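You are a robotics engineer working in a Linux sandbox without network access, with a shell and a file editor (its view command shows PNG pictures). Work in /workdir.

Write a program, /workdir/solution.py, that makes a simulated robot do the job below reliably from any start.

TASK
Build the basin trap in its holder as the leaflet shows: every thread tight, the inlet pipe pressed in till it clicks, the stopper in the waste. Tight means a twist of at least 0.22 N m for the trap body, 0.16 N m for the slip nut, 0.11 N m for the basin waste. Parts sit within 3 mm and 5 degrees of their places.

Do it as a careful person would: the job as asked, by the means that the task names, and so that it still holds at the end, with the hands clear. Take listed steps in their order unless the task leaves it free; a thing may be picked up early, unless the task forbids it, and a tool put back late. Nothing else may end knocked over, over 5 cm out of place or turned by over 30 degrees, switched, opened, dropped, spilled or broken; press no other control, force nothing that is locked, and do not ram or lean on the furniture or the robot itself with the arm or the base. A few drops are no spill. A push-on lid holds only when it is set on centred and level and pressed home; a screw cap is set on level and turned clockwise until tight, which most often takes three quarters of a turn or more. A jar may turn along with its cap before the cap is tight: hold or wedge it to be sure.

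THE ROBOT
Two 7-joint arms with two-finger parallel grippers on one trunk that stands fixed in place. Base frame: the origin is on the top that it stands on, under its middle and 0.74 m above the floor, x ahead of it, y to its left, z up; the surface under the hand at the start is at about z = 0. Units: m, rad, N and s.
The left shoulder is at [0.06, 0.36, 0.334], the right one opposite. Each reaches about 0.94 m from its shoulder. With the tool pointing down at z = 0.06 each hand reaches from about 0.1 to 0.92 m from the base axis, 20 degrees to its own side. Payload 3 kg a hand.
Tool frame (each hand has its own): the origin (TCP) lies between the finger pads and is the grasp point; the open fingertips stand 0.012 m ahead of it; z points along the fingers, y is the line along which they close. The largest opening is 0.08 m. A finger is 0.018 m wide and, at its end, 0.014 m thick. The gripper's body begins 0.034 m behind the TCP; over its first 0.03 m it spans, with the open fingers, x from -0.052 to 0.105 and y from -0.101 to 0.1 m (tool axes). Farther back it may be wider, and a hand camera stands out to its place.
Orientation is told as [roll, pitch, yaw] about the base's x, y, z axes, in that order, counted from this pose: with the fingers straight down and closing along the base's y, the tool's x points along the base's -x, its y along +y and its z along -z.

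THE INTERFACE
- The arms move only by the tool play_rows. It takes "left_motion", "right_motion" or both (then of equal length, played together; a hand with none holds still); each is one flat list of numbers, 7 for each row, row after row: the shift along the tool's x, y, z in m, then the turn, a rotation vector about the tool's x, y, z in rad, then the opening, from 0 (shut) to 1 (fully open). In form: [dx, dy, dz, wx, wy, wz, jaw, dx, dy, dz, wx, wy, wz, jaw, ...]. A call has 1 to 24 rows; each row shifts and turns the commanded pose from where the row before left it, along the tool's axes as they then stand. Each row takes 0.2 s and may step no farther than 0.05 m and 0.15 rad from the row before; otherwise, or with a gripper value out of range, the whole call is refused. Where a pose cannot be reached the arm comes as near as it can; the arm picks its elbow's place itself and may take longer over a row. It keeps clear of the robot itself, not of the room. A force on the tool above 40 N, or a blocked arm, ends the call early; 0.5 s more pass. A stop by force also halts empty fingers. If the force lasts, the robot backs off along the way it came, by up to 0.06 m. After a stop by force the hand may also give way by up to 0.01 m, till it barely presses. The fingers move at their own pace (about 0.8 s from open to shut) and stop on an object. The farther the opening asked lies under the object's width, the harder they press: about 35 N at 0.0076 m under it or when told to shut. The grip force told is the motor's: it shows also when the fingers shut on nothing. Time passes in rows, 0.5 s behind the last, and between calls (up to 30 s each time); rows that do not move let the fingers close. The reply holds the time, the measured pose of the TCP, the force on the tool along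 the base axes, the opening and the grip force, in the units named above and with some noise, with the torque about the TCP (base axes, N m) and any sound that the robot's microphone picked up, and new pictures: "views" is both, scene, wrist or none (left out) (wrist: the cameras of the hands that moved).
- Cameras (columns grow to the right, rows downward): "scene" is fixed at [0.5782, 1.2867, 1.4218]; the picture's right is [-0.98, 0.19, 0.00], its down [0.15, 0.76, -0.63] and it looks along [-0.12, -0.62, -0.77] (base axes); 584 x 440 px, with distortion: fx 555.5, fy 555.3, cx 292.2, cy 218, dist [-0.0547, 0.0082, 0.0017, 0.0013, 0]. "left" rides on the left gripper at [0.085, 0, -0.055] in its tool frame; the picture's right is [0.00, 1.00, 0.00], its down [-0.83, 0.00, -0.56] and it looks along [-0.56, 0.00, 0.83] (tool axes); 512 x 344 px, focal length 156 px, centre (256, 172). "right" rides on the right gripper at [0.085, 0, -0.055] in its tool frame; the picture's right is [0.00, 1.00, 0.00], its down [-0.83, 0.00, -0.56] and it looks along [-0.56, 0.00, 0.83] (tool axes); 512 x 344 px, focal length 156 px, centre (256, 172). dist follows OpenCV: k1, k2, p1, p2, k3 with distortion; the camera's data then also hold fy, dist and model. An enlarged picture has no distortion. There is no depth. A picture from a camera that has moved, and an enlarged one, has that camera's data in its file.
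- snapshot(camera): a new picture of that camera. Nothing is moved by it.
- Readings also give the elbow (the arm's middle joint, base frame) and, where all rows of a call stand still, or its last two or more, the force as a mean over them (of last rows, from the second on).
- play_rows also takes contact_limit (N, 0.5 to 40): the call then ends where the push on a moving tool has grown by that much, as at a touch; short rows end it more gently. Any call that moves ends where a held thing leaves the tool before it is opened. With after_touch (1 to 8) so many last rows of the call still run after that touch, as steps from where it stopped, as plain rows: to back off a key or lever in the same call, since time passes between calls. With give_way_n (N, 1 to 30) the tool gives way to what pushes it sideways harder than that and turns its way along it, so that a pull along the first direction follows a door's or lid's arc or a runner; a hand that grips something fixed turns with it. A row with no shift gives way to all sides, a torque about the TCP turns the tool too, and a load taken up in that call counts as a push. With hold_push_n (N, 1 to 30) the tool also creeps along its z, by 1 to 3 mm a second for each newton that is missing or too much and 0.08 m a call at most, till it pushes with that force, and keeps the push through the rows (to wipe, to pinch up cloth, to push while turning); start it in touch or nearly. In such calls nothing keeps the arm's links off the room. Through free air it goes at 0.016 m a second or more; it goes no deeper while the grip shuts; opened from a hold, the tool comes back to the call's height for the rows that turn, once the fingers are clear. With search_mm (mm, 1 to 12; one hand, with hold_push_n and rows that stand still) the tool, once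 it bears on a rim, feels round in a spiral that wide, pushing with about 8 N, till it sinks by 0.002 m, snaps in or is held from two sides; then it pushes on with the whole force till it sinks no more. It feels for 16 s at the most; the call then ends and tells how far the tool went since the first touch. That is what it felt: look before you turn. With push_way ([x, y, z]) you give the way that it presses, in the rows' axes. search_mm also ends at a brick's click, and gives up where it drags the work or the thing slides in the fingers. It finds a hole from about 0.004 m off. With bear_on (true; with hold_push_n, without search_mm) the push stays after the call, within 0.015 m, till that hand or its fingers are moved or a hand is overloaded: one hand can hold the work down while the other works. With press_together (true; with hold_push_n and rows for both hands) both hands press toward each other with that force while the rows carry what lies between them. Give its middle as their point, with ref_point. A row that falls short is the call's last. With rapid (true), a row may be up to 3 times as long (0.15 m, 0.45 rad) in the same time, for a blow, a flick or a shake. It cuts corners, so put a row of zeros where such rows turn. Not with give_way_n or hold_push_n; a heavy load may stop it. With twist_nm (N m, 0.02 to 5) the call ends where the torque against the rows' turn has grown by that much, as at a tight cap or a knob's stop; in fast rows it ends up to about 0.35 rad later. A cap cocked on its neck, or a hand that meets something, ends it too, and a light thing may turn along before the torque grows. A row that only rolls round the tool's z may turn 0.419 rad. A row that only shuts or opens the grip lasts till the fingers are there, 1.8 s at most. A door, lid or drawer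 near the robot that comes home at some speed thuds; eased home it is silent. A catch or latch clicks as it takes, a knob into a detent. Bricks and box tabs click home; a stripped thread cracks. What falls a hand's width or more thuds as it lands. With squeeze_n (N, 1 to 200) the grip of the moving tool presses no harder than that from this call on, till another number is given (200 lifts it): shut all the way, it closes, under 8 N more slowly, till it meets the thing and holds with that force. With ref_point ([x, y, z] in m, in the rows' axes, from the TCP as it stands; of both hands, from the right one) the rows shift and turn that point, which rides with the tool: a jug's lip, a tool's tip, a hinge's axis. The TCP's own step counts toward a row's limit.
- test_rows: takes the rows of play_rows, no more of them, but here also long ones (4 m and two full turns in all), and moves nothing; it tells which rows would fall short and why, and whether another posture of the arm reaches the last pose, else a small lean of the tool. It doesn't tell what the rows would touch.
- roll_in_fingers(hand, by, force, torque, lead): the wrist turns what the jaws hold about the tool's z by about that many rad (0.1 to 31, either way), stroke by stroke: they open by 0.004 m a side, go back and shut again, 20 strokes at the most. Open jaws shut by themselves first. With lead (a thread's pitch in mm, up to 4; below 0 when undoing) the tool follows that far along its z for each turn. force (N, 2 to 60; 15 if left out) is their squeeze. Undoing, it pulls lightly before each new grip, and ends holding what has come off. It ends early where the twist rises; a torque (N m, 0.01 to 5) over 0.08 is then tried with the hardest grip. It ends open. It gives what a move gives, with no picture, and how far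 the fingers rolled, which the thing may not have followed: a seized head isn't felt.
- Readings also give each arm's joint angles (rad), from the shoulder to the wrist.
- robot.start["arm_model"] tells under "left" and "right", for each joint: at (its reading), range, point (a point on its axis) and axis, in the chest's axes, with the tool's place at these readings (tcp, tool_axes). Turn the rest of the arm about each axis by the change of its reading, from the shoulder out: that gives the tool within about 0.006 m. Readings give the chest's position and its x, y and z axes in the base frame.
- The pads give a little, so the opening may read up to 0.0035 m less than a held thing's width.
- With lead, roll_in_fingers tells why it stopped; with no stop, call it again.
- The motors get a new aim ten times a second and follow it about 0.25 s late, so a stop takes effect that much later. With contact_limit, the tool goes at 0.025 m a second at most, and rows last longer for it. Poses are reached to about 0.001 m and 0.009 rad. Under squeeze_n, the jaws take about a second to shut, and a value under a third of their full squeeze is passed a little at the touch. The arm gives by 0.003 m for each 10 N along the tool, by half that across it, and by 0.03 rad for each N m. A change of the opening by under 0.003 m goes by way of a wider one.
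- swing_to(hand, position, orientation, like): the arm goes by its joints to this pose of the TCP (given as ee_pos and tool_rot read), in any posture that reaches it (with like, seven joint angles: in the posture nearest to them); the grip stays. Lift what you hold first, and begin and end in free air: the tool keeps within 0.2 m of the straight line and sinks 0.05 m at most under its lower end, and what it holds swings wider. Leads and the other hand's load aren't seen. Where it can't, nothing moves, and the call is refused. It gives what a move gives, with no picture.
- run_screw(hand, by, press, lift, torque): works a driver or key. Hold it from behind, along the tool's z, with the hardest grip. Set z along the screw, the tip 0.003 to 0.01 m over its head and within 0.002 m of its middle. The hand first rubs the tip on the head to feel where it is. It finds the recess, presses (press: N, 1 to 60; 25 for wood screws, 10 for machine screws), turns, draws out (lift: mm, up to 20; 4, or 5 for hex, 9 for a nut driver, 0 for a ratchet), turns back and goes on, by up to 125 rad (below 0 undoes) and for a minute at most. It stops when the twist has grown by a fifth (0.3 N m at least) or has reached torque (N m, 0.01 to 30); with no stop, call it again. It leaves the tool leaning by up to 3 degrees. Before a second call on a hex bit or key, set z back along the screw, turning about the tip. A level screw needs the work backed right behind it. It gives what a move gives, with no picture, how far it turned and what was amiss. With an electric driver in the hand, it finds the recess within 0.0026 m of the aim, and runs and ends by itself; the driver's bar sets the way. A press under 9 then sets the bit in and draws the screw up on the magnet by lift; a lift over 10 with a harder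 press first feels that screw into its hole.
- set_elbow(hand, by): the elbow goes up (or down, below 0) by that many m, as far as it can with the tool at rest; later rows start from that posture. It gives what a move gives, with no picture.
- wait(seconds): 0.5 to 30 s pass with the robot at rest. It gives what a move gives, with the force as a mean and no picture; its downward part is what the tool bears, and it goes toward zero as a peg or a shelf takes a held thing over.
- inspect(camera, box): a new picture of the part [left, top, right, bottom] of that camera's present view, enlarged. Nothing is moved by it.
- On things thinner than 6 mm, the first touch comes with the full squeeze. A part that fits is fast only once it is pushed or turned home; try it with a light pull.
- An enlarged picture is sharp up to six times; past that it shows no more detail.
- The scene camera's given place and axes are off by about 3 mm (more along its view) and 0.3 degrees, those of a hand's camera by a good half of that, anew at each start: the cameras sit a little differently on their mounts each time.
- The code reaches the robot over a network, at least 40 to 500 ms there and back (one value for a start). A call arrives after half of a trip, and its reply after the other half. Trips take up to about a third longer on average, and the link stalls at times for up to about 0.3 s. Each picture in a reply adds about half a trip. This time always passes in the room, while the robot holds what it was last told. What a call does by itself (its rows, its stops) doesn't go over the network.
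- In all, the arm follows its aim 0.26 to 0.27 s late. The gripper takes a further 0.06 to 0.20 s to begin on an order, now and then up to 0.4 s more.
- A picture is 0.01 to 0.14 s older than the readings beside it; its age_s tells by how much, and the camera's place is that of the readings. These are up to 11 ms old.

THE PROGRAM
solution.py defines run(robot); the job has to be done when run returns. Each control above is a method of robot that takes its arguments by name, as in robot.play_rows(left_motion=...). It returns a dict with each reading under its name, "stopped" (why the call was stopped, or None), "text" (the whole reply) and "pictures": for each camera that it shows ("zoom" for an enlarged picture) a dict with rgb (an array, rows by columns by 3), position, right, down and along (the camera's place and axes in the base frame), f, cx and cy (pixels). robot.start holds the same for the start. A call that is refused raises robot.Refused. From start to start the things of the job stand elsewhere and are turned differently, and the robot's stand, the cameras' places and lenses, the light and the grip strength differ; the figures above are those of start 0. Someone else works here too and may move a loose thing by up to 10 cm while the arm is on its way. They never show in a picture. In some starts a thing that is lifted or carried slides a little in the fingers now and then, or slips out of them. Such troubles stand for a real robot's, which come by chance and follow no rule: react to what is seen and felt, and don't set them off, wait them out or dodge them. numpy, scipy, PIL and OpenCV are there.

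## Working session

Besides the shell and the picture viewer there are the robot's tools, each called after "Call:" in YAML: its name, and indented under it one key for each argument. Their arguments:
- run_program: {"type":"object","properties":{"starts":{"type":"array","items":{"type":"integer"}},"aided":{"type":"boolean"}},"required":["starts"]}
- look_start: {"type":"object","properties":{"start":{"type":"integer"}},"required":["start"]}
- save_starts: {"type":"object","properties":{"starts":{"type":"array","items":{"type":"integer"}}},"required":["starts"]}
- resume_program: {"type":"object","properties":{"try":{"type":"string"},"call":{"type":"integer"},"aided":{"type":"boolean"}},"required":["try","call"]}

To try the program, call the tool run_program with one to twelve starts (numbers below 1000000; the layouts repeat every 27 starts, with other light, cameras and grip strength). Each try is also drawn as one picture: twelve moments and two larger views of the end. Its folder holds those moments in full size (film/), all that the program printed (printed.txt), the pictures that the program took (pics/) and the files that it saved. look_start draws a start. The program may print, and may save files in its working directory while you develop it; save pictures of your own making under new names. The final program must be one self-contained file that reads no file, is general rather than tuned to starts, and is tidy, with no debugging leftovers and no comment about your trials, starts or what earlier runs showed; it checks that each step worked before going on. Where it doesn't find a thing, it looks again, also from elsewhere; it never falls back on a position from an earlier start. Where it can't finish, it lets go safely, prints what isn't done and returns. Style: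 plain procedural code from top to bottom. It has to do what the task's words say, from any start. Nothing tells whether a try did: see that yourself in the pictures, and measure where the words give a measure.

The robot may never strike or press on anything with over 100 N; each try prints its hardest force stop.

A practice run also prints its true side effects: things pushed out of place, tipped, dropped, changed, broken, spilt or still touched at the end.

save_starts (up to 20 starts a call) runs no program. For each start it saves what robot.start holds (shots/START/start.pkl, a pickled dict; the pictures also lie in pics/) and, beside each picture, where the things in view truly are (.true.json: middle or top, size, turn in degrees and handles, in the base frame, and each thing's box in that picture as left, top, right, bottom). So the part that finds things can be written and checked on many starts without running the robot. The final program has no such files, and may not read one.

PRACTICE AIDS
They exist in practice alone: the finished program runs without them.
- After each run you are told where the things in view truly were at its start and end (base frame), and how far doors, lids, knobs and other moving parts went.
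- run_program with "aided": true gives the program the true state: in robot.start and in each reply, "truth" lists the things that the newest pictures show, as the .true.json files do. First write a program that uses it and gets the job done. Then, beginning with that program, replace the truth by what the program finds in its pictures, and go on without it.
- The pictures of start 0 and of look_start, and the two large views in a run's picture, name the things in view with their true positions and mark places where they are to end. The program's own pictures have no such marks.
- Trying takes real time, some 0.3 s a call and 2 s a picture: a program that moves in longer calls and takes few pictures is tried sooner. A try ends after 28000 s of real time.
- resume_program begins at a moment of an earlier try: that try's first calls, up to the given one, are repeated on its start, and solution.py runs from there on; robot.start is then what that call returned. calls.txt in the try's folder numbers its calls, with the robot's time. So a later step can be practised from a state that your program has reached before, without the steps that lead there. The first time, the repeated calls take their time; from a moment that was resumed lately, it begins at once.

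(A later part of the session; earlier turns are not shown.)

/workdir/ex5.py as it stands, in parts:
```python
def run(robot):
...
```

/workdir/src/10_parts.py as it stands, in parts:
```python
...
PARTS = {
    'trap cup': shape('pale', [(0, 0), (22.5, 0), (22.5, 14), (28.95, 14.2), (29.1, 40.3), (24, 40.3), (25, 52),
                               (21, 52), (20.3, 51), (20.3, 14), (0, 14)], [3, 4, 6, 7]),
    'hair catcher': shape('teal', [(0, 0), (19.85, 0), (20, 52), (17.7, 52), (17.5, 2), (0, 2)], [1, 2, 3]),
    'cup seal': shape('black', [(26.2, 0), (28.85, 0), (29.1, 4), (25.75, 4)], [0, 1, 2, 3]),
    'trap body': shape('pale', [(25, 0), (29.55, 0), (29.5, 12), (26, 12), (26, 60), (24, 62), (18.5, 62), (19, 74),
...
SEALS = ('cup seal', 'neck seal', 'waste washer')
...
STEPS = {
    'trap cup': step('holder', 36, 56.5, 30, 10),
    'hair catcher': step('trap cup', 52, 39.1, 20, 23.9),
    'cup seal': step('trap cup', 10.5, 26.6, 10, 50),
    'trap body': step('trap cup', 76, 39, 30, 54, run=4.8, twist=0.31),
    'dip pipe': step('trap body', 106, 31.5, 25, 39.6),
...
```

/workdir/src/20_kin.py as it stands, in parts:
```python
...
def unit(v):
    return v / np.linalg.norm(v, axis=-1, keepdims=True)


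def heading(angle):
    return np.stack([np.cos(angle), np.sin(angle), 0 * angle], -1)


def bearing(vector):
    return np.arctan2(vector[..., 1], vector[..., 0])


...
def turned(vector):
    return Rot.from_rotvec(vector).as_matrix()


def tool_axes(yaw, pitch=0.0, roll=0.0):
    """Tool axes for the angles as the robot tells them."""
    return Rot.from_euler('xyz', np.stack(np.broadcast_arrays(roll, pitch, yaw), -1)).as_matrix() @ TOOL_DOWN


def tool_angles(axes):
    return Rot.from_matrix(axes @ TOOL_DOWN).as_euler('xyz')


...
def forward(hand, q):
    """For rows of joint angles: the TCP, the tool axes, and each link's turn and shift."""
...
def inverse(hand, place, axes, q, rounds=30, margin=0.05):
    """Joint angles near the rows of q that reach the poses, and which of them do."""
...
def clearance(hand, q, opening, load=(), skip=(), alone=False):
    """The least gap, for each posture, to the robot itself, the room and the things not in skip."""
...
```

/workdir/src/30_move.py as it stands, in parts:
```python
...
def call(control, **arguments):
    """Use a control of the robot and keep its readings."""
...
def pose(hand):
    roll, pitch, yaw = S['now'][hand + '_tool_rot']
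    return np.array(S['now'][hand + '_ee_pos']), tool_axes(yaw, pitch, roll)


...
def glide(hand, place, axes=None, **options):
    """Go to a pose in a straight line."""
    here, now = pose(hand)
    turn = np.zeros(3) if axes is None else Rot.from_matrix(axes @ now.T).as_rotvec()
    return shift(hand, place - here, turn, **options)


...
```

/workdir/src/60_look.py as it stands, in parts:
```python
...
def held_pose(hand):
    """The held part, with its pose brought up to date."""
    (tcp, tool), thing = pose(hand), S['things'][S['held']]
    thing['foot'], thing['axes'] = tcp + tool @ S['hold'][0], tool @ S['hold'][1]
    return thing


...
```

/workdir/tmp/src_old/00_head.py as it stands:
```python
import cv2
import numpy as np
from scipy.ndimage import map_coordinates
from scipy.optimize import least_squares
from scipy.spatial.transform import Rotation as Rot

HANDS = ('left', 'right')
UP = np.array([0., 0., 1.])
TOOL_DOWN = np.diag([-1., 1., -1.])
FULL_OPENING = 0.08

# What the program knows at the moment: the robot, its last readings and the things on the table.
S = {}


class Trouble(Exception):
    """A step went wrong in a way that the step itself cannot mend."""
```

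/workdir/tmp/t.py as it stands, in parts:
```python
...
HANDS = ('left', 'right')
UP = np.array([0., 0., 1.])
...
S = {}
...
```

```bash
cd /workdir; cat > mock.py <<'EOF'
import sys,pickle,json,time,traceback
np.set_printoptions(suppress=True,precision=3,linewidth=200)
def truth_of(n):
    d={}
    for c in ('scene','left','right'):
        for o in json.load(open(f'/workdir/shots/{n}/pics/000_{c}.true.json'))['things']: d[o['name']]=o
    return d
HOLD=json.load(open('/workdir/tmp/holders.json'))
class Mock:
    class Refused(Exception): pass
    def __init__(s,n):
        s.start=pickle.load(open(f'/workdir/shots/{n}/start.pkl','rb')); s.r={k:v for k,v in s.start.items() if k not in('pictures','arm_model')}; s.t=0; s.rolled=0; s.name=None; s.notes=[]
    def setq(s,h,q):
        p,R=forward(h,q)[:2]; s.r[h+'_joint angles']=list(q); s.r[h+'_ee_pos']=list(p[0]); s.r[h+'_tool_rot']=list(tool_angles(R[0]))
    def reply(s,**k): return {**s.r,'stopped':None,'time':s.t,'heard':'snap',**k}
    def wait(s,seconds): s.t+=seconds; return s.reply()
    def swing_to(s,hand,position,orientation,like):
        s.t+=0.8+np.abs(np.array(like)-s.r[hand+'_joint angles'])[:6].max()*2.7; s.setq(hand,np.array(like)); return s.reply()
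    def roll_in_fingers(s,hand,by,**k):
        s.t+=by*3.5; s.rolled+=by; s.r[hand+'_opening']=0.07
        return s.reply(**{'fingers rolled':by},stopped='torque asked' if s.rolled>12 and s.name!='basin waste' else None)
    def play_rows(s,left_motion=None,right_motion=None,**k):
        for h,m in (('left',left_motion),('right',right_motion)):
            if m is None: continue
            m=np.reshape(m,(-1,7)); assert len(m)<=24; q=np.array(s.r[h+'_joint angles']); p,R=(a[0] for a in forward(h,q)[:2]); s.t+=0.6+0.2*len(m)
            if 'hold_push_n' in k and S['held'] and S['held'] not in SEALS: p=p+UP*(STEPS[s.name]['rest']-held_pose(h)['foot'][2])
            for r in m:
                assert np.linalg.norm(r[:3])<=.05 and np.linalg.norm(r[3:6])<=.15,r
                p=p+R@r[:3]; R=R@turned(r[3:6]); q,ok=inverse(h,p,R,q,margin=0.01); q=q[0]
                if not ok[0]: s.notes.append(f'{s.name}: short {h}')
                g=clearance(h,q,s.r[h+'_opening'],(),S['built']+[s.name,'holder','board']+['outlet']*(s.name=='trap body'))[0] if S['table'] is not None else 1
                if g<-0.002: s.notes.append(f'{s.name}: gap {h} {g:.3f}')
            s.setq(h,q); s.r[h+'_opening']=m[-1,6]*.08 if m[-1,6] else (.0315 if abs(R[2,2])<.3 else STEPS[s.name]['width'])
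        return s.reply(stopped='twist' if 'twist_nm' in k else None)
def survey():
    call('play_rows', **{hand + '_motion': [0, 0, (pose(hand)[0][2] - 0.44) / 6, 0, 0, 0, 1] * 6 for hand in HANDS})
    for hand,(place,yaw) in SURVEY_POSES.items(): glide(hand,np.array(place),tool_axes(yaw),stride=.045)
    T=truth_of(N); S['holder']=np.array(HOLD[str(N)]); b=T['seal board']; S['board']=np.array([*b['centre'][:2],np.radians(b['yaw'])]); L=T['trap leaflet']
    c=np.array([*L['centre'][:2],0]); ex=heading(np.radians(L['yaw'])); ey=np.cross(UP,ex); nn=unit(-ey*0.265+UP*0.125)
    S['solids']['leaflet']=np.array([[*ex,ex@c+.21],[*-ex,-ex@c+.21],[*ey,ey@c+.1],[*UP,.265],[*nn,nn@(c-ey*.0965)]])
    sides=heading(S['holder'][2]-np.pi/2+np.arange(4)*np.pi/2); S['table']=np.column_stack([sides,sides[:,:2]@S['holder'][:2]+[.49,.65,.41,.6]]); S['solids']['wall']=-S['table'][:1]
    S['things']={k:dict(foot=np.array([*t['centre'][:2],t['foot_top_z'][0]])-(k=='trap body')*0.0135*heading(np.radians(t['yaw'])),axes=turned(UP*np.radians(t['yaw']))) for k,t in T.items() if k in PARTS}
    for k in STEPS:
        if k not in S['things']: S['things'][k]=dict(foot=np.array([.3,.6-.1*len(S['things'])%3*.1,0]),axes=np.eye(3)); M.notes.append('no truth '+k)
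def close_up(*a): return None
def fit(views,name,foot,axes,*a): return foot,axes,np.zeros(6),.8
def seek(views,name,foot,*a): return foot,.8
def best_turn(*a): return .8
def ring_high_side(*a): return None
def measure_on_trap(hand,name): t=S['things'][name]; t['foot']=np.append(t['foot'][:2],STEPS[name]['seat']); t['axes']=turned(UP*bearing(S['table'][3])); return 0
_b=build_in; _g=plan_grasp; _s=plan_steadying
def build_in(name): M.name=name; M.rolled=0; _b(name)
def plan_grasp(name):
    p=_g(name); M.line+=f" {p['hand'][0]}{p['cost']:.1f}"+('L' if p['axes'][2,2]>-.99 else ''); return p
def plan_steadying():
    p=_s(); M.line+=f" [{p['side']['hand'][0]}{p['side']['index']*15} {p['cost']:.1f}]"; return p
_p=print
def print(*a):
    if a[0]!='Done:': M.notes.append(M.name+' '+' '.join(map(str,a)) if M.name else str(a))
for N in map(int,sys.argv[1:]):
    M=Mock(N); M.line=''; t0=time.time()
    try: run(M)
    except Exception: traceback.print_exc()
    _p(N,f't={M.t:.0f} cpu={time.time()-t0:.0f}',M.line,list(dict.fromkeys(M.notes))[:5],flush=True)
EOF
ls shots/3/pics; grep -l holder shots/*/pics/*.true.json | head -2; python3 - <<'EOF'
import json,pickle,numpy as np
for n in range(20):
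    j=json.load(open(f'/workdir/shots/{n}/pics/000_scene.json')); print(n,np.round(j['position'],2),np.round(j['right'],2),end=' | ' if n%2==0 else '\n')
EOF
```

```text
000_left.json
000_left.png
000_left.true.json
000_right.json
000_right.png
000_right.true.json
000_scene.json
000_scene.png
000_scene.true.json
0 [0.58 1.29 1.42] [-0.98  0.19  0.  ] | 1 [ 0.17 -0.75  0.66] [ 0.96 -0.27  0.  ]
2 [-0.1  -0.11  0.88] [ 0.6 -0.8  0. ] | 3 [ 0.13 -0.65  0.68] [ 0.95 -0.32  0.  ]
4 [-0.44 -0.34  1.09] [ 0.45 -0.89  0.  ] | 5 [0.01 0.28 1.06] [-0.2  -0.98  0.  ]
6 [ 0.09 -0.19  1.18] [ 0.89 -0.46  0.  ] | 7 [0.47 1.4  0.82] [-0.99  0.11  0.  ]
8 [0.72 0.66 0.84] [-0.63  0.78  0.  ] | 9 [0.02 0.09 1.08] [ 0.1 -1.   0. ]
10 [0.68 1.33 0.39] [-0.97  0.26  0.  ] | 11 [ 0.24 -0.62  0.64] [ 0.99 -0.14  0.  ]
12 [0.84 0.69 0.68] [-0.63  0.77  0.  ] | 13 [0.42 1.02 0.71] [-0.99  0.12  0.  ]
14 [-0.24 -0.22  0.72] [ 0.6 -0.8  0. ] | 15 [-0.15 -0.24  0.86] [ 0.72 -0.69  0.  ]
16 [ 0.07 -0.79  0.63] [ 0.97 -0.23  0.  ] | 17 [0.46 0.93 0.65] [-0.97  0.26  0.  ]
18 [-0.33 -0.14  0.76] [ 0.4  -0.91  0.  ] | 19 [-0.25 -0.25  0.79] [ 0.57 -0.82  0.  ]
```

```bash
cd /workdir && wc -l src/*.py && cat mock.py
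```

```text
   21 src/00_head.py
   70 src/10_parts.py
  178 src/20_kin.py
  136 src/30_move.py
   98 src/40_see.py
  200 src/45_fit.py
  213 src/47_find.py
  155 src/50_plan.py
  192 src/60_look.py
  374 src/70_work.py
 1637 total
import sys,pickle,json,time,traceback
np.set_printoptions(suppress=True,precision=3,linewidth=200)
def truth_of(n):
    d={}
    for c in ('scene','left','right'):
        for o in json.load(open(f'/workdir/shots/{n}/pics/000_{c}.true.json'))['things']: d[o['name']]=o
    return d
HOLD=json.load(open('/workdir/tmp/holders.json'))
class Mock:
    class Refused(Exception): pass
    def __init__(s,n):
        s.start=pickle.load(open(f'/workdir/shots/{n}/start.pkl','rb')); s.r={k:v for k,v in s.start.items() if k not in('pictures','arm_model')}; s.t=0; s.rolled=0; s.name=None; s.notes=[]
    def setq(s,h,q):
        p,R=forward(h,q)[:2]; s.r[h+'_joint angles']=list(q); s.r[h+'_ee_pos']=list(p[0]); s.r[h+'_tool_rot']=list(tool_angles(R[0]))
    def reply(s,**k): return {**s.r,'stopped':None,'time':s.t,'heard':'snap',**k}
    def wait(s,seconds): s.t+=seconds; return s.reply()
    def swing_to(s,hand,position,orientation,like):
        s.t+=0.8+np.abs(np.array(like)-s.r[hand+'_joint angles'])[:6].max()*2.7; s.setq(hand,np.array(like)); return s.reply()
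    def roll_in_fingers(s,hand,by,**k):
        s.t+=by*3.5; s.rolled+=by; s.r[hand+'_opening']=0.07
        return s.reply(**{'fingers rolled':by},stopped='torque asked' if s.rolled>12 and s.name!='basin waste' else None)
    def play_rows(s,left_motion=None,right_motion=None,**k):
        for h,m in (('left',left_motion),('right',right_motion)):
            if m is None: continue
            m=np.reshape(m,(-1,7)); assert len(m)<=24; q=np.array(s.r[h+'_joint angles']); p,R=(a[0] for a in forward(h,q)[:2]); s.t+=0.6+0.2*len(m)
            if 'hold_push_n' in k and S['held'] and S['held'] not in SEALS: p=p+UP*(STEPS[s.name]['rest']-held_pose(h)['foot'][2])
            for r in m:
                assert np.linalg.norm(r[:3])<=.05 and np.linalg.norm(r[3:6])<=.15,r
                p=p+R@r[:3]; R=R@turned(r[3:6]); q,ok=inverse(h,p,R,q,margin=0.01); q=q[0]
                if not ok[0]: s.notes.append(f'{s.name}: short {h}')
                g=clearance(h,q,s.r[h+'_opening'],(),S['built']+[s.name,'holder','board']+['outlet']*(s.name=='trap body'))[0] if S['table'] is not None else 1
                if g<-0.002: s.notes.append(f'{s.name}: gap {h} {g:.3f}')
            s.setq(h,q); s.r[h+'_opening']=m[-1,6]*.08 if m[-1,6] else (.0315 if abs(R[2,2])<.3 else STEPS[s.name]['width'])
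        return s.reply(stopped='twist' if 'twist_nm' in k else None)
def survey():
    call('play_rows', **{hand + '_motion': [0, 0, (pose(hand)[0][2] - 0.44) / 6, 0, 0, 0, 1] * 6 for hand in HANDS})
    for hand,(place,yaw) in SURVEY_POSES.items(): glide(hand,np.array(place),tool_axes(yaw),stride=.045)
    T=truth_of(N); S['holder']=np.array(HOLD[str(N)]); b=T['seal board']; S['board']=np.array([*b['centre'][:2],np.radians(b['yaw'])]); L=T['trap leaflet']
    c=np.array([*L['centre'][:2],0]); ex=heading(np.radians(L['yaw'])); ey=np.cross(UP,ex); nn=unit(-ey*0.265+UP*0.125)
    S['solids']['leaflet']=np.array([[*ex,ex@c+.21],[*-ex,-ex@c+.21],[*ey,ey@c+.1],[*UP,.265],[*nn,nn@(c-ey*.0965)]])
    sides=heading(S['holder'][2]-np.pi/2+np.arange(4)*np.pi/2); S['table']=np.column_stack([sides,sides[:,:2]@S['holder'][:2]+[.49,.65,.41,.6]]); S['solids']['wall']=-S['table'][:1]
    S['things']={k:dict(foot=np.array([*t['centre'][:2],t['foot_top_z'][0]])-(k=='trap body')*0.0135*heading(np.radians(t['yaw'])),axes=turned(UP*np.radians(t['yaw']))) for k,t in T.items() if k in PARTS}
    for k in STEPS:
        if k not in S['things']: S['things'][k]=dict(foot=np.array([.3,.6-.1*len(S['things'])%3*.1,0]),axes=np.eye(3)); M.notes.append('no truth '+k)
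def close_up(*a): return None
def fit(views,name,foot,axes,*a): return foot,axes,np.zeros(6),.8
def seek(views,name,foot,*a): return foot,.8
def best_turn(*a): return .8
def ring_high_side(*a): return None
def measure_on_trap(hand,name): t=S['things'][name]; t['foot']=np.append(t['foot'][:2],STEPS[name]['seat']); t['axes']=turned(UP*bearing(S['table'][3])); return 0
_b=build_in; _g=plan_grasp; _s=plan_steadying
def build_in(name): M.name=name; M.rolled=0; _b(name)
def plan_grasp(name):
    p=_g(name); M.line+=f" {p['hand'][0]}{p['cost']:.1f}"+('L' if p['axes'][2,2]>-.99 else ''); return p
def plan_steadying():
    p=_s(); M.line+=f" [{p['side']['hand'][0]}{p['side']['index']*15} {p['cost']:.1f}]"; return p
_p=print
def print(*a):
    if a[0]!='Done:': M.notes.append(M.name+' '+' '.join(map(str,a)) if M.name else str(a))
for N in map(int,sys.argv[1:]):
    M=Mock(N); M.line=''; t0=time.time()
    try: run(M)
    except Exception: traceback.print_exc()
    _p(N,f't={M.t:.0f} cpu={time.time()-t0:.0f}',M.line,list(dict.fromkeys(M.notes))[:5],flush=True)
```

```bash
cd /workdir && cat src/00_head.py src/10_parts.py src/20_kin.py src/30_move.py
```

```text
import cv2
import numpy as np
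from scipy.spatial.transform import Rotation as Rot

HANDS = ('left', 'right')
UP = np.array([0., 0., 1.])
TOOL_DOWN = np.diag([-1., 1., -1.])
FULL_OPENING, FINGERTIP = 0.08, 0.012
YAWS = np.radians(np.arange(0, 360, 15))

# What the program knows at the moment: the robot, its last readings and the things on the table.
S = {}


class Trouble(Exception):
    """A step went wrong in a way that the step itself cannot mend."""


class Missing(Trouble):
    """A part is not where it was held or put."""

# ---------------------------------------------------------------- the things of the job

def shape(colour, outline, rims, **more):
    """A turned part: its section as (radius, height) in mm, and which corners of it show as sharp circles."""
    outline = np.array(outline, float) / 1000
    return dict(colour=colour, outline=outline, rims=outline[rims], radius=outline[:, 0].max(),
                height=outline[:, 1].max(), **more)


PARTS = {
    'trap cup': shape('pale', [(0, 0), (22.5, 0), (22.5, 14), (28.95, 14.2), (29.1, 40.3), (24, 40.3), (25, 52),
                               (21, 52), (20.3, 51), (20.3, 14), (0, 14)], [3, 4, 6, 7]),
    'hair catcher': shape('teal', [(0, 0), (19.85, 0), (20, 52), (17.7, 52), (17.5, 2), (0, 2)], [1, 2, 3]),
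    'cup seal': shape('black', [(26.2, 0), (28.85, 0), (29.1, 4), (25.75, 4)], [0, 1, 2, 3]),
    'trap body': shape('pale', [(25, 0), (29.55, 0), (29.5, 12), (26, 12), (26, 60), (24, 62), (18.5, 62), (19, 74),
                                (16.7, 74), (16.3, 60), (22, 60)], [1, 7, 8]),
    'dip pipe': shape('pale', [(13.5, 0), (15.75, 0), (16, 90), (19.4, 90), (19.4, 91.85), (16, 92), (16.05, 110),
                               (13.5, 110)], [1, 4, 6, 7]),
    'neck seal': shape('red', [(17.3, 0), (19.25, 0), (19.55, 6), (16.5, 6)], [0, 1, 2, 3]),
    'slip nut': shape('pale', [(20, 0), (24.7, 0), (24.7, 22.3), (23, 24), (16.65, 24), (16.8, 20.3), (20, 20.3)],
                      [1, 2, 4, 5]),
    'inlet pipe': shape('pale', [(10.4, 0), (12.55, 0), (13, 15), (16, 15), (16, 32), (25.1, 32.5), (25.1, 48),
                                 (22.15, 48), (21.2, 47), (21.2, 35), (10.45, 35)], [1, 5, 6, 7, 10]),
    'waste washer': shape('blue', [(14.6, 0), (20.05, 0), (20.35, 4), (14.1, 4)], [0, 1, 2, 3]),
    'basin waste': shape('chrome', [(17, 0), (20.15, 0), (20.5, 29), (29.25, 29.1), (29.3, 35.9), (28, 37), (18, 37),
                                    (17, 36)], [1, 3, 4, 6]),
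    'waste stopper': shape('black', [(0, 0), (16.5, 0), (16.5, 7), (21, 7), (21, 10), (7, 11), (7, 26.5), (5.5, 28),
                                     (0, 28)], [3, 4, 6]),
}
SEALS = ('cup seal', 'neck seal', 'waste washer')
SOFT_SEALS, SQUASHED = SEALS[:2], 0.465
# For a ring that hangs on a rim: the rim's radius, where a finger presses on the ring and how far it wipes outward.
RIMS = {'cup seal': (0.024, 0.031, 0.007), 'neck seal': (0.0145, 0.014, 0.007), 'waste washer': (0.023, 0.027, -0.007)}
HEX_FOOT = 0.0222
# The outlet of the trap body: its height, and its pipe and its ring as (from, to, radius) along the body's x.
OUTLET_HEIGHT, OUTLET = 0.0373, np.array([(0.026, 0.0442, 0.0157), (0.0442, 0.056, 0.0194)])
HOLDER_PLATE = (0.0602, 0.05, 0.0095)
HOLDER_HEXAGONS, HOLDER_TOP = (0.0237, 0.0342), 0.02245
BOARD, RIB_TOP = (0.11, 0.038, 0.01), 0.018
LEAFLET_WIDTH, LEAFLET_DEPTH, LEAFLET_HEIGHT, LEAFLET_LEAN = 0.42, 0.195, 0.265, 0.125

TABLE_COLOUR = np.array([52., 73., 97.])
THREAD_PITCH, TURN_TO_TIGHT = 0.0024, np.radians(730)
# Where the second hand holds the inlet pipe, and how far the first can turn the waste above it at a time.
STEADY_HEIGHT, STROKE = 0.155, 1.1


def step(guide, grip, width, squeeze, seat, run=0.0, twist=0.0):
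    """A step of the leaflet; lengths are given in mm.

    The part goes into or over its guide. It is gripped at a height over its foot, where the fingers read the width.
    Its foot ends at the seat's height; a threaded part is set on higher by its run and turned to the twist (N m).
    """
    return dict(guide=guide, grip=grip / 1000, width=width / 1000, squeeze=squeeze, seat=seat / 1000,
                rest=(seat + run) / 1000, twist=twist)


STEPS = {
    'trap cup': step('holder', 36, 56.5, 30, 10),
    'hair catcher': step('trap cup', 52, 39.1, 20, 23.9),
    'cup seal': step('trap cup', 10.5, 26.6, 10, 50),
    'trap body': step('trap cup', 76, 39, 30, 54, run=4.8, twist=0.31),
    'dip pipe': step('trap body', 106, 31.5, 25, 39.6),
    'neck seal': step('dip pipe', 10.5, 18.2, 10, 131.6),
    'slip nut': step('dip pipe', 17, 49.4, 25, 118.1, run=6.3, twist=0.23),
    'inlet pipe': step('dip pipe', 44, 49.4, 30, 134.6),
    'waste washer': step('inlet pipe', 11, 40, 10, 169.5),
    'basin waste': step('inlet pipe', 40, 57.1, 30, 173.5, run=5.3, twist=0.16),
    'waste stopper': step('basin waste', 27, 13.5, 25, 203.5),
}
# ---------------------------------------------------------------- geometry of the robot

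# Balls that fill the right arm (the left is its mirror image): link, place from the shoulder at zero angles, radius.
LINK_BALLS = np.array([
    [1, 0, 0, -.17, .06], [1, 0, -.01, -.11, .062], [1, 0, -.045, -.055, .06], [1, 0, -.07, 0, .062],
    [2, 0, 0, 0, .06], [2, 0, .07, 0, .062], [2, 0, .045, .055, .06], [2, 0, .01, .11, .062], [2, 0, 0, .17, .06],
    [3, 0, 0, .22, .058], [3, .035, .03, .27, .056], [3, .0825, .055, .316, .058],
    [4, .0825, -.055, .316, .058], [4, .04, -.03, .365, .056], [4, 0, 0, .415, .058],
    [5, 0, 0, .47, .058], [5, 0, .04, .525, .052], [5, 0, .072, .585, .042], [5, 0, .085, .64, .042],
    [5, 0, .075, .7, .056], [6, 0, 0, .7, .054], [6, -.045, 0, .695, .05], [6, -.088, 0, .66, .05],
    [6, -.088, 0, .715, .047], [7, -.088, 0, .76, .046], [7, -.088, 0, .79, .046]])
# Balls that fill the gripper's body and its camera, in the tool frame.
HAND_BALLS = np.array(
    [[0, y, -.058, .025] for y in np.linspace(-.075, .075, 7)]
    + [[0, y, -.088, .031] for y in np.linspace(-.072, .072, 5)]
    + [[0, y, z, r] for y, z, r in ((-.088, -.048, .016), (.088, -.048, .016), (-.06, -.125, .03), (.06, -.125, .03))]
    + [[-.036, y, z, .02] for y in (-.014, .014) for z in (-.058, -.08)]
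    + [[.09, 0, -.062, .022], [.06, 0, -.08, .014]])
# Balls that fill the feet of both arms and the mast between them, in the base frame.
STAND_BALLS = np.array(
    [[x, side * .36 + y, z, r] for side in (1, -1)
     for x, y, z, r in ((.06, 0, .03, .075), (.06, 0, .1, .062), (-.02, 0, .05, .08),
                        (.01, .06, .01, .038), (.01, -.06, .01, .038), (.06, 0, .18, .058), (.06, 0, .33, .058))]
    + [[0, 0, .025, .056], [0, 0, .07, .042]]
    + [[x, y, .1, .018] for x in (-.09, -.05, .02, .045, .068) for y in (-.014, .014)]
    + [[-.226 * (z - .11), 0, z, .028] for z in np.arange(.13, 1.1, .04)])


def unit(v):
    return v / np.linalg.norm(v, axis=-1, keepdims=True)


def heading(angle):
    return np.stack([np.cos(angle), np.sin(angle), 0 * angle], -1)


def bearing(vector):
    return np.arctan2(vector[..., 1], vector[..., 0])


def wrap(angle, period=2 * np.pi):
    return (angle + period / 2) % period - period / 2


def turned(vector):
    return Rot.from_rotvec(vector).as_matrix()


def tool_axes(yaw, pitch=0.0, roll=0.0):
    """Tool axes for the angles as the robot tells them."""
    return Rot.from_euler('xyz', np.stack(np.broadcast_arrays(roll, pitch, yaw), -1)).as_matrix() @ TOOL_DOWN


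def tool_angles(axes):
    return Rot.from_matrix(axes @ TOOL_DOWN).as_euler('xyz')


def load_arm(start, hand):
    """The arm's joints and tool in the base frame with all angles at zero."""
    model = start['arm_model'][hand]
    turn, shift, points, axes = np.eye(3), np.array(start['chest position'], float), [], []
    for point, axis, angle in zip(np.array(model['point']), unit(np.array(model['axis'])), model['at']):
        points.append(turn @ point + shift)
        axes.append(turn @ axis)
        back = turned(-angle * axis)
        shift, turn = shift + turn @ (point - back @ point), turn @ back
    mirror = [1, -1 if hand == 'left' else 1, 1]
    return dict(points=np.array(points), axes=np.array(axes), range=np.array(model['range']),
                cross=np.array([np.cross(np.eye(3), axis) for axis in axes]),
                tcp=turn @ model['tcp'] + shift, tool=turn @ np.array(model['tool_axes']).T,
                balls=LINK_BALLS[:, 1:4] * mirror + points[0])


def forward(hand, q):
    """For rows of joint angles: the TCP, the tool axes, and each link's turn and shift."""
    arm, q = S['arm'][hand], np.atleast_2d(q)
    turn, shift, turns, shifts = np.eye(3)[None], np.zeros((1, 3)), [], []
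    for i, (k, point) in enumerate(zip(arm['cross'], arm['points'])):
        angle = q[:, i, None, None]
        step = np.eye(3) + np.sin(angle) * k + (1 - np.cos(angle)) * (k @ k)
        shift, turn = shift + (turn @ (point - step @ point)[..., None])[..., 0], turn @ step
        turns.append(turn)
        shifts.append(shift)
    return turn @ arm['tcp'] + shift, turn @ arm['tool'], np.stack(turns, 1), np.stack(shifts, 1)


def inverse(hand, place, axes, q, rounds=30, margin=0.05):
    """Joint angles near the rows of q that reach the poses, and which of them do."""
    arm, q = S['arm'][hand], np.array(np.atleast_2d(q), float)
    low, high = arm['range'][:, 0] + margin, arm['range'][:, 1] - margin
    for left in range(rounds, -1, -1):
        q = np.clip(q, low, high)
        tcp, tool, turns, shifts = forward(hand, q)
        error = np.hstack([place - tcp, 0.3 * Rot.from_matrix(axes @ tool.transpose(0, 2, 1)).as_rotvec()])
        done = np.linalg.norm(error, axis=1) < 5e-4
        if left == 0 or done.all():
            return q, done
        axis = np.einsum('nkij,kj->nki', turns, arm['axes'])
        lever = tcp[:, None] - np.einsum('nkij,kj->nki', turns, arm['points']) - shifts
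        jacobian = np.concatenate([np.cross(axis, lever), 0.3 * axis], 2)
        for _ in range(2):
            square = jacobian.transpose(0, 2, 1) @ jacobian + 4e-4 * np.eye(6)
            step = (jacobian @ np.linalg.solve(square, error[..., None]))[..., 0]
            jacobian = jacobian * ~((q <= low) & (step < 0) | (q >= high) & (step > 0))[..., None]
        q = q + step * np.minimum(1, 0.5 / (np.abs(step).max(1, keepdims=True) + 1e-9))


def postures(hand, place, axes, tries=6):
    """Several elbow-up postures for each pose: the index of the pose and the joint angles."""
    arm, side = S['arm'][hand], -1 if hand == 'left' else 1
    axes = axes.reshape(-1, 3, 3)
    index = np.repeat(np.arange(len(axes)), tries)
    place, axes = np.broadcast_to(place, (len(axes), 3))[index], axes[index]
    wrist = place - 0.2 * axes[:, :, 2] - arm['points'][0]
    swing, reach, yaw = bearing(wrist), np.hypot(wrist[:, 0], wrist[:, 1]), bearing(axes[:, :, 1]) - np.pi / 2
    middle = arm['range'][6].mean()
    q = np.tile([0., 0., 0., 0., 0., 1., 0.], (len(index), 1))
    q[:, 0], q[:, 1], q[:, 3] = side * swing, 2.2 * reach - 0.9, 3.6 - 3 * reach
    q[:, 6] = middle + wrap(side * (swing - yaw) - middle)
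    scatter = S['random'].normal(size=q.shape) * [.7, .5, .7, .1, .7, .3, .5]
    scatter[::tries] = 0
    q, done = inverse(hand, place, axes, q + scatter)
    return index[done], q[done]


def awkwardness(hand, q):
    """How far postures are from an upright elbow with room left in every joint."""
    limits = S['arm'][hand]['range']
    room = np.minimum(q - limits[:, 0], limits[:, 1] - q)
    elbow = robot_balls(hand, q, 0)[0][:, 11:13, 2].mean(1)
    return (0.25 * (q[:, 2] ** 2 + q[:, 4] ** 2) + 12 * (np.maximum(0.3 - room, 0) ** 2).sum(1)
            + 8 * np.maximum(0.5 - elbow, 0) + 3 * np.maximum(0.95 - q[:, 3], 0))


def robot_balls(hand, q, opening, load=()):
    """Middles and radii of the balls that fill an arm, its gripper, its fingers and its load."""
    tcp, tool, turns, shifts = forward(hand, q)
    link = LINK_BALLS[:, 0].astype(int) - 1
    fingers = [[0, side * (opening / 2 + y), z, r] for side in (1, -1)
               for y, z, r in ((.006, .001, .011), (.012, -.02, .014))]
    local = np.vstack([HAND_BALLS, fingers, *load])
    middles = np.concatenate([np.einsum('nbij,bj->nbi', turns[:, link], S['arm'][hand]['balls']) + shifts[:, link],
                              np.einsum('nij,bj->nbi', tool, local[:, :3]) + tcp[:, None]], 1)
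    return middles, np.concatenate([LINK_BALLS[:, 4], local[:, 3]])


def ball_gap(middles, radii, others, other_radii):
    """The least gap, for each row, between two sets of balls."""
    square = ((middles ** 2).sum(-1)[..., None] + (others ** 2).sum(-1)[..., None, :]
              - 2 * middles @ np.swapaxes(others, -1, -2))
    return (np.sqrt(np.maximum(square, 0)) - radii[:, None] - other_radii).min((1, 2))


def clearance(hand, q, opening, load=(), skip=(), alone=False):
    """The least gap, for each posture, to the robot itself, the room and the things not in skip."""
    middles, radii = robot_balls(hand, q, opening, load)
    fingers = len(LINK_BALLS) + len(HAND_BALLS)
    gaps = [ball_gap(middles[:, 9:], radii[9:], STAND_BALLS[:, :3], STAND_BALLS[:, 3]) - 0.01,
            ball_gap(middles[:, 19:], radii[19:], middles[:, :9], radii[:9]) - 0.01,
            (middles[:, 9:fingers, 2] - radii[9:fingers]).min(1) - 0.01]
    if not alone:
        other = other_hand(hand)
        theirs, their_radii = robot_balls(other, joints(other), FULL_OPENING, S['load'][other])
        gaps.append(ball_gap(middles, radii, theirs[0], their_radii) - 0.015)
    middles, radii = middles[:, 9:], radii[9:]
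    for name, (x, y, radius, top) in obstacles():
        if name not in skip:
            out, over = np.hypot(middles[..., 0] - x, middles[..., 1] - y) - radius, middles[..., 2] - top
            gap = np.hypot(np.maximum(out, 0), np.maximum(over, 0)) + np.minimum(np.maximum(out, over), 0)
            gaps.append((gap - radii).min(1))
    for planes in S['solids'].values():
        gaps.append(((middles @ planes[:, :3].T - planes[:, 3]).max(-1) - radii).min(1))
    return np.min(gaps, 0)


def other_hand(hand):
    return HANDS[1 - HANDS.index(hand)]

# ---------------------------------------------------------------- moving

def call(control, **arguments):
    """Use a control of the robot and keep its readings."""
    reply = getattr(S['robot'], control)(**arguments)
    if 'left_ee_pos' in reply:
        S['now'] = reply
    S['sounds'] += str(reply.get('heard', ''))
    return reply


def joints(hand):
    return np.array(S['now'][hand + '_joint angles'])


def pose(hand):
    roll, pitch, yaw = S['now'][hand + '_tool_rot']
    return np.array(S['now'][hand + '_ee_pos']), tool_axes(yaw, pitch, roll)


def play(hand, steps, **options):
    """Play rows of six numbers with the grip as last told."""
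    rows = [float(value) for step in steps for value in (*step, S['jaw'][hand])]
    return call('play_rows', **{hand + '_motion': rows}, **options)


def shift(hand, offset, turn=(0, 0, 0), stride=0.03, **options):
    """Shift and turn the tool in a straight line; both are given along the base axes."""
    axes, offset = pose(hand)[1], np.array(offset, float)
    turn = axes.T @ turn
    count = int(max(1, np.ceil(np.linalg.norm(offset) / stride), np.ceil(np.linalg.norm(turn) / 0.14)))
    steps = [[*((axes @ turned(turn * i / count)).T @ offset / count), *(turn / count)] for i in range(count)]
    for first in range(0, count, 24):
        reply = play(hand, steps[first:first + 24], **options)
        if reply['stopped']:
            break
    return reply


def glide(hand, place, axes=None, **options):
    """Go to a pose in a straight line."""
    here, now = pose(hand)
    turn = np.zeros(3) if axes is None else Rot.from_matrix(axes @ now.T).as_rotvec()
    return shift(hand, place - here, turn, **options)


def set_opening(hand, opening, **options):
    S['jaw'][hand] = float(np.clip(opening / FULL_OPENING, 0, 1))
    return play(hand, np.zeros((2, 6)), **options)


def way_is_free(hand, start, goal, need):
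    """Whether the straight way by the joints keeps the gap needed, or near its ends as much as they have."""
    count = int(np.abs(goal - start).max() / 0.04) + 3
    way = np.linspace(start, goal, count)
    gap = clearance(hand, way, S['now'][hand + '_opening'], S['load'][hand])
    tcp = forward(hand, way)[0]
    least = np.minimum(gap[0] + 0.15 * np.linalg.norm(tcp - tcp[0], axis=1),
                       gap[-1] + 0.15 * np.linalg.norm(tcp - tcp[-1], axis=1)) - 0.003
    return (gap >= np.minimum(need, least)).all() and tcp[:, 2].min() > min(tcp[0, 2], tcp[-1, 2]) - 0.02


def find_way(hand, goal):
    """Postures that lead to the goal through free air, by way of up to two raised ones."""
    start = joints(hand)
    for need in (0.035, 0.02, 0.008):
        if way_is_free(hand, start, goal, need):
            return [goal]
        share = S['random'].uniform(-0.1, 1.1, (160, 1))
        stops = start + share * (goal - start) + S['random'].normal(size=(160, 7)) * 0.15
        tcp, tool = forward(hand, stops)[:2]
        tcp += S['random'].normal(size=tcp.shape) * 0.06
        tcp[:, 2] = np.maximum(tcp[:, 2], S['random'].uniform(0.2, 0.48, len(tcp)))
        stops, done = inverse(hand, tcp, tool, stops)
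        stops = stops[done & (clearance(hand, stops, S['now'][hand + '_opening'], S['load'][hand]) > need)]
        stops = stops[np.argsort(np.linalg.norm(stops - start, axis=1) + np.linalg.norm(stops - goal, axis=1))]
        firsts, lasts = [], []
        for stop in stops:
            from_start, to_goal = way_is_free(hand, start, stop, need), way_is_free(hand, stop, goal, need)
            if from_start and to_goal:
                return [stop, goal]
            firsts += [stop] * int(from_start)
            lasts += [stop] * int(to_goal)
        for first in firsts[:8]:
            for last in lasts[:8]:
                if way_is_free(hand, first, last, need):
                    return [first, last, goal]
    return None


def travel(hand, goal):
    """Bring the arm into a posture, in swings short enough to keep to the planned way."""
    free = clearance(hand, goal, S['now'][hand + '_opening'], S['load'][hand])[0] > -0.002
    way = find_way(hand, goal) if free else None
    if way is None:
        raise Trouble('no free way for the %s arm' % hand)
    for stop in way:
        start = joints(hand)
        count = int(np.ceil(max(np.abs(stop - start)[:6].max() / 0.6, abs(stop[6] - start[6]) / 1.5, 1e-3)))
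        for q in np.linspace(start, stop, count + 1)[1:]:
            tcp, tool = forward(hand, q)[:2]
            try:
                reply = call('swing_to', hand=hand, position=tcp[0].tolist(),
                             orientation=tool_angles(tool[0]).tolist(), like=q.tolist())
            except S['robot'].Refused as refusal:
                raise Trouble('the %s arm cannot swing there: %s' % (hand, refusal))
            if reply['stopped']:
                raise Trouble('the %s arm was stopped: %s' % (hand, reply['stopped']))
    call('wait', seconds=0.5)


def approach(hand, place, axes, way=UP):
    """Come up to a pose from the side that way points to, in stages and stopping at a touch; tells if it got there."""
    for distance in (0.02, 0.007, 0):
        if (pose(hand)[0] - place) @ way > distance + 0.003 or distance == 0:
            if glide(hand, place + distance * way, axes, contact_limit=6)['stopped']:
                return False
    return True


def settle(hand, place, within):
    """Bob over a place till the arm, which lands a little differently each time, stands that near to it."""
    for _ in range(10):
        here, axes = pose(hand)
        if np.linalg.norm((place - here)[:2]) < within and abs(place[2] - here[2]) < 0.001:
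            break
        play(hand, [[*(axes.T @ offset), 0, 0, 0] for offset in (0.002 * UP, 0.6 * (place - here) - 0.002 * UP)])


def push_down(hand, force, rows=6, **options):
    """Let the tool creep down till it pushes with a force."""
    way = -pose(hand)[1][2]
    if way[2] < 0.999:
        options['push_way'] = way.tolist()
    return play(hand, np.zeros((rows, 6)), hold_push_n=force, **options)
```

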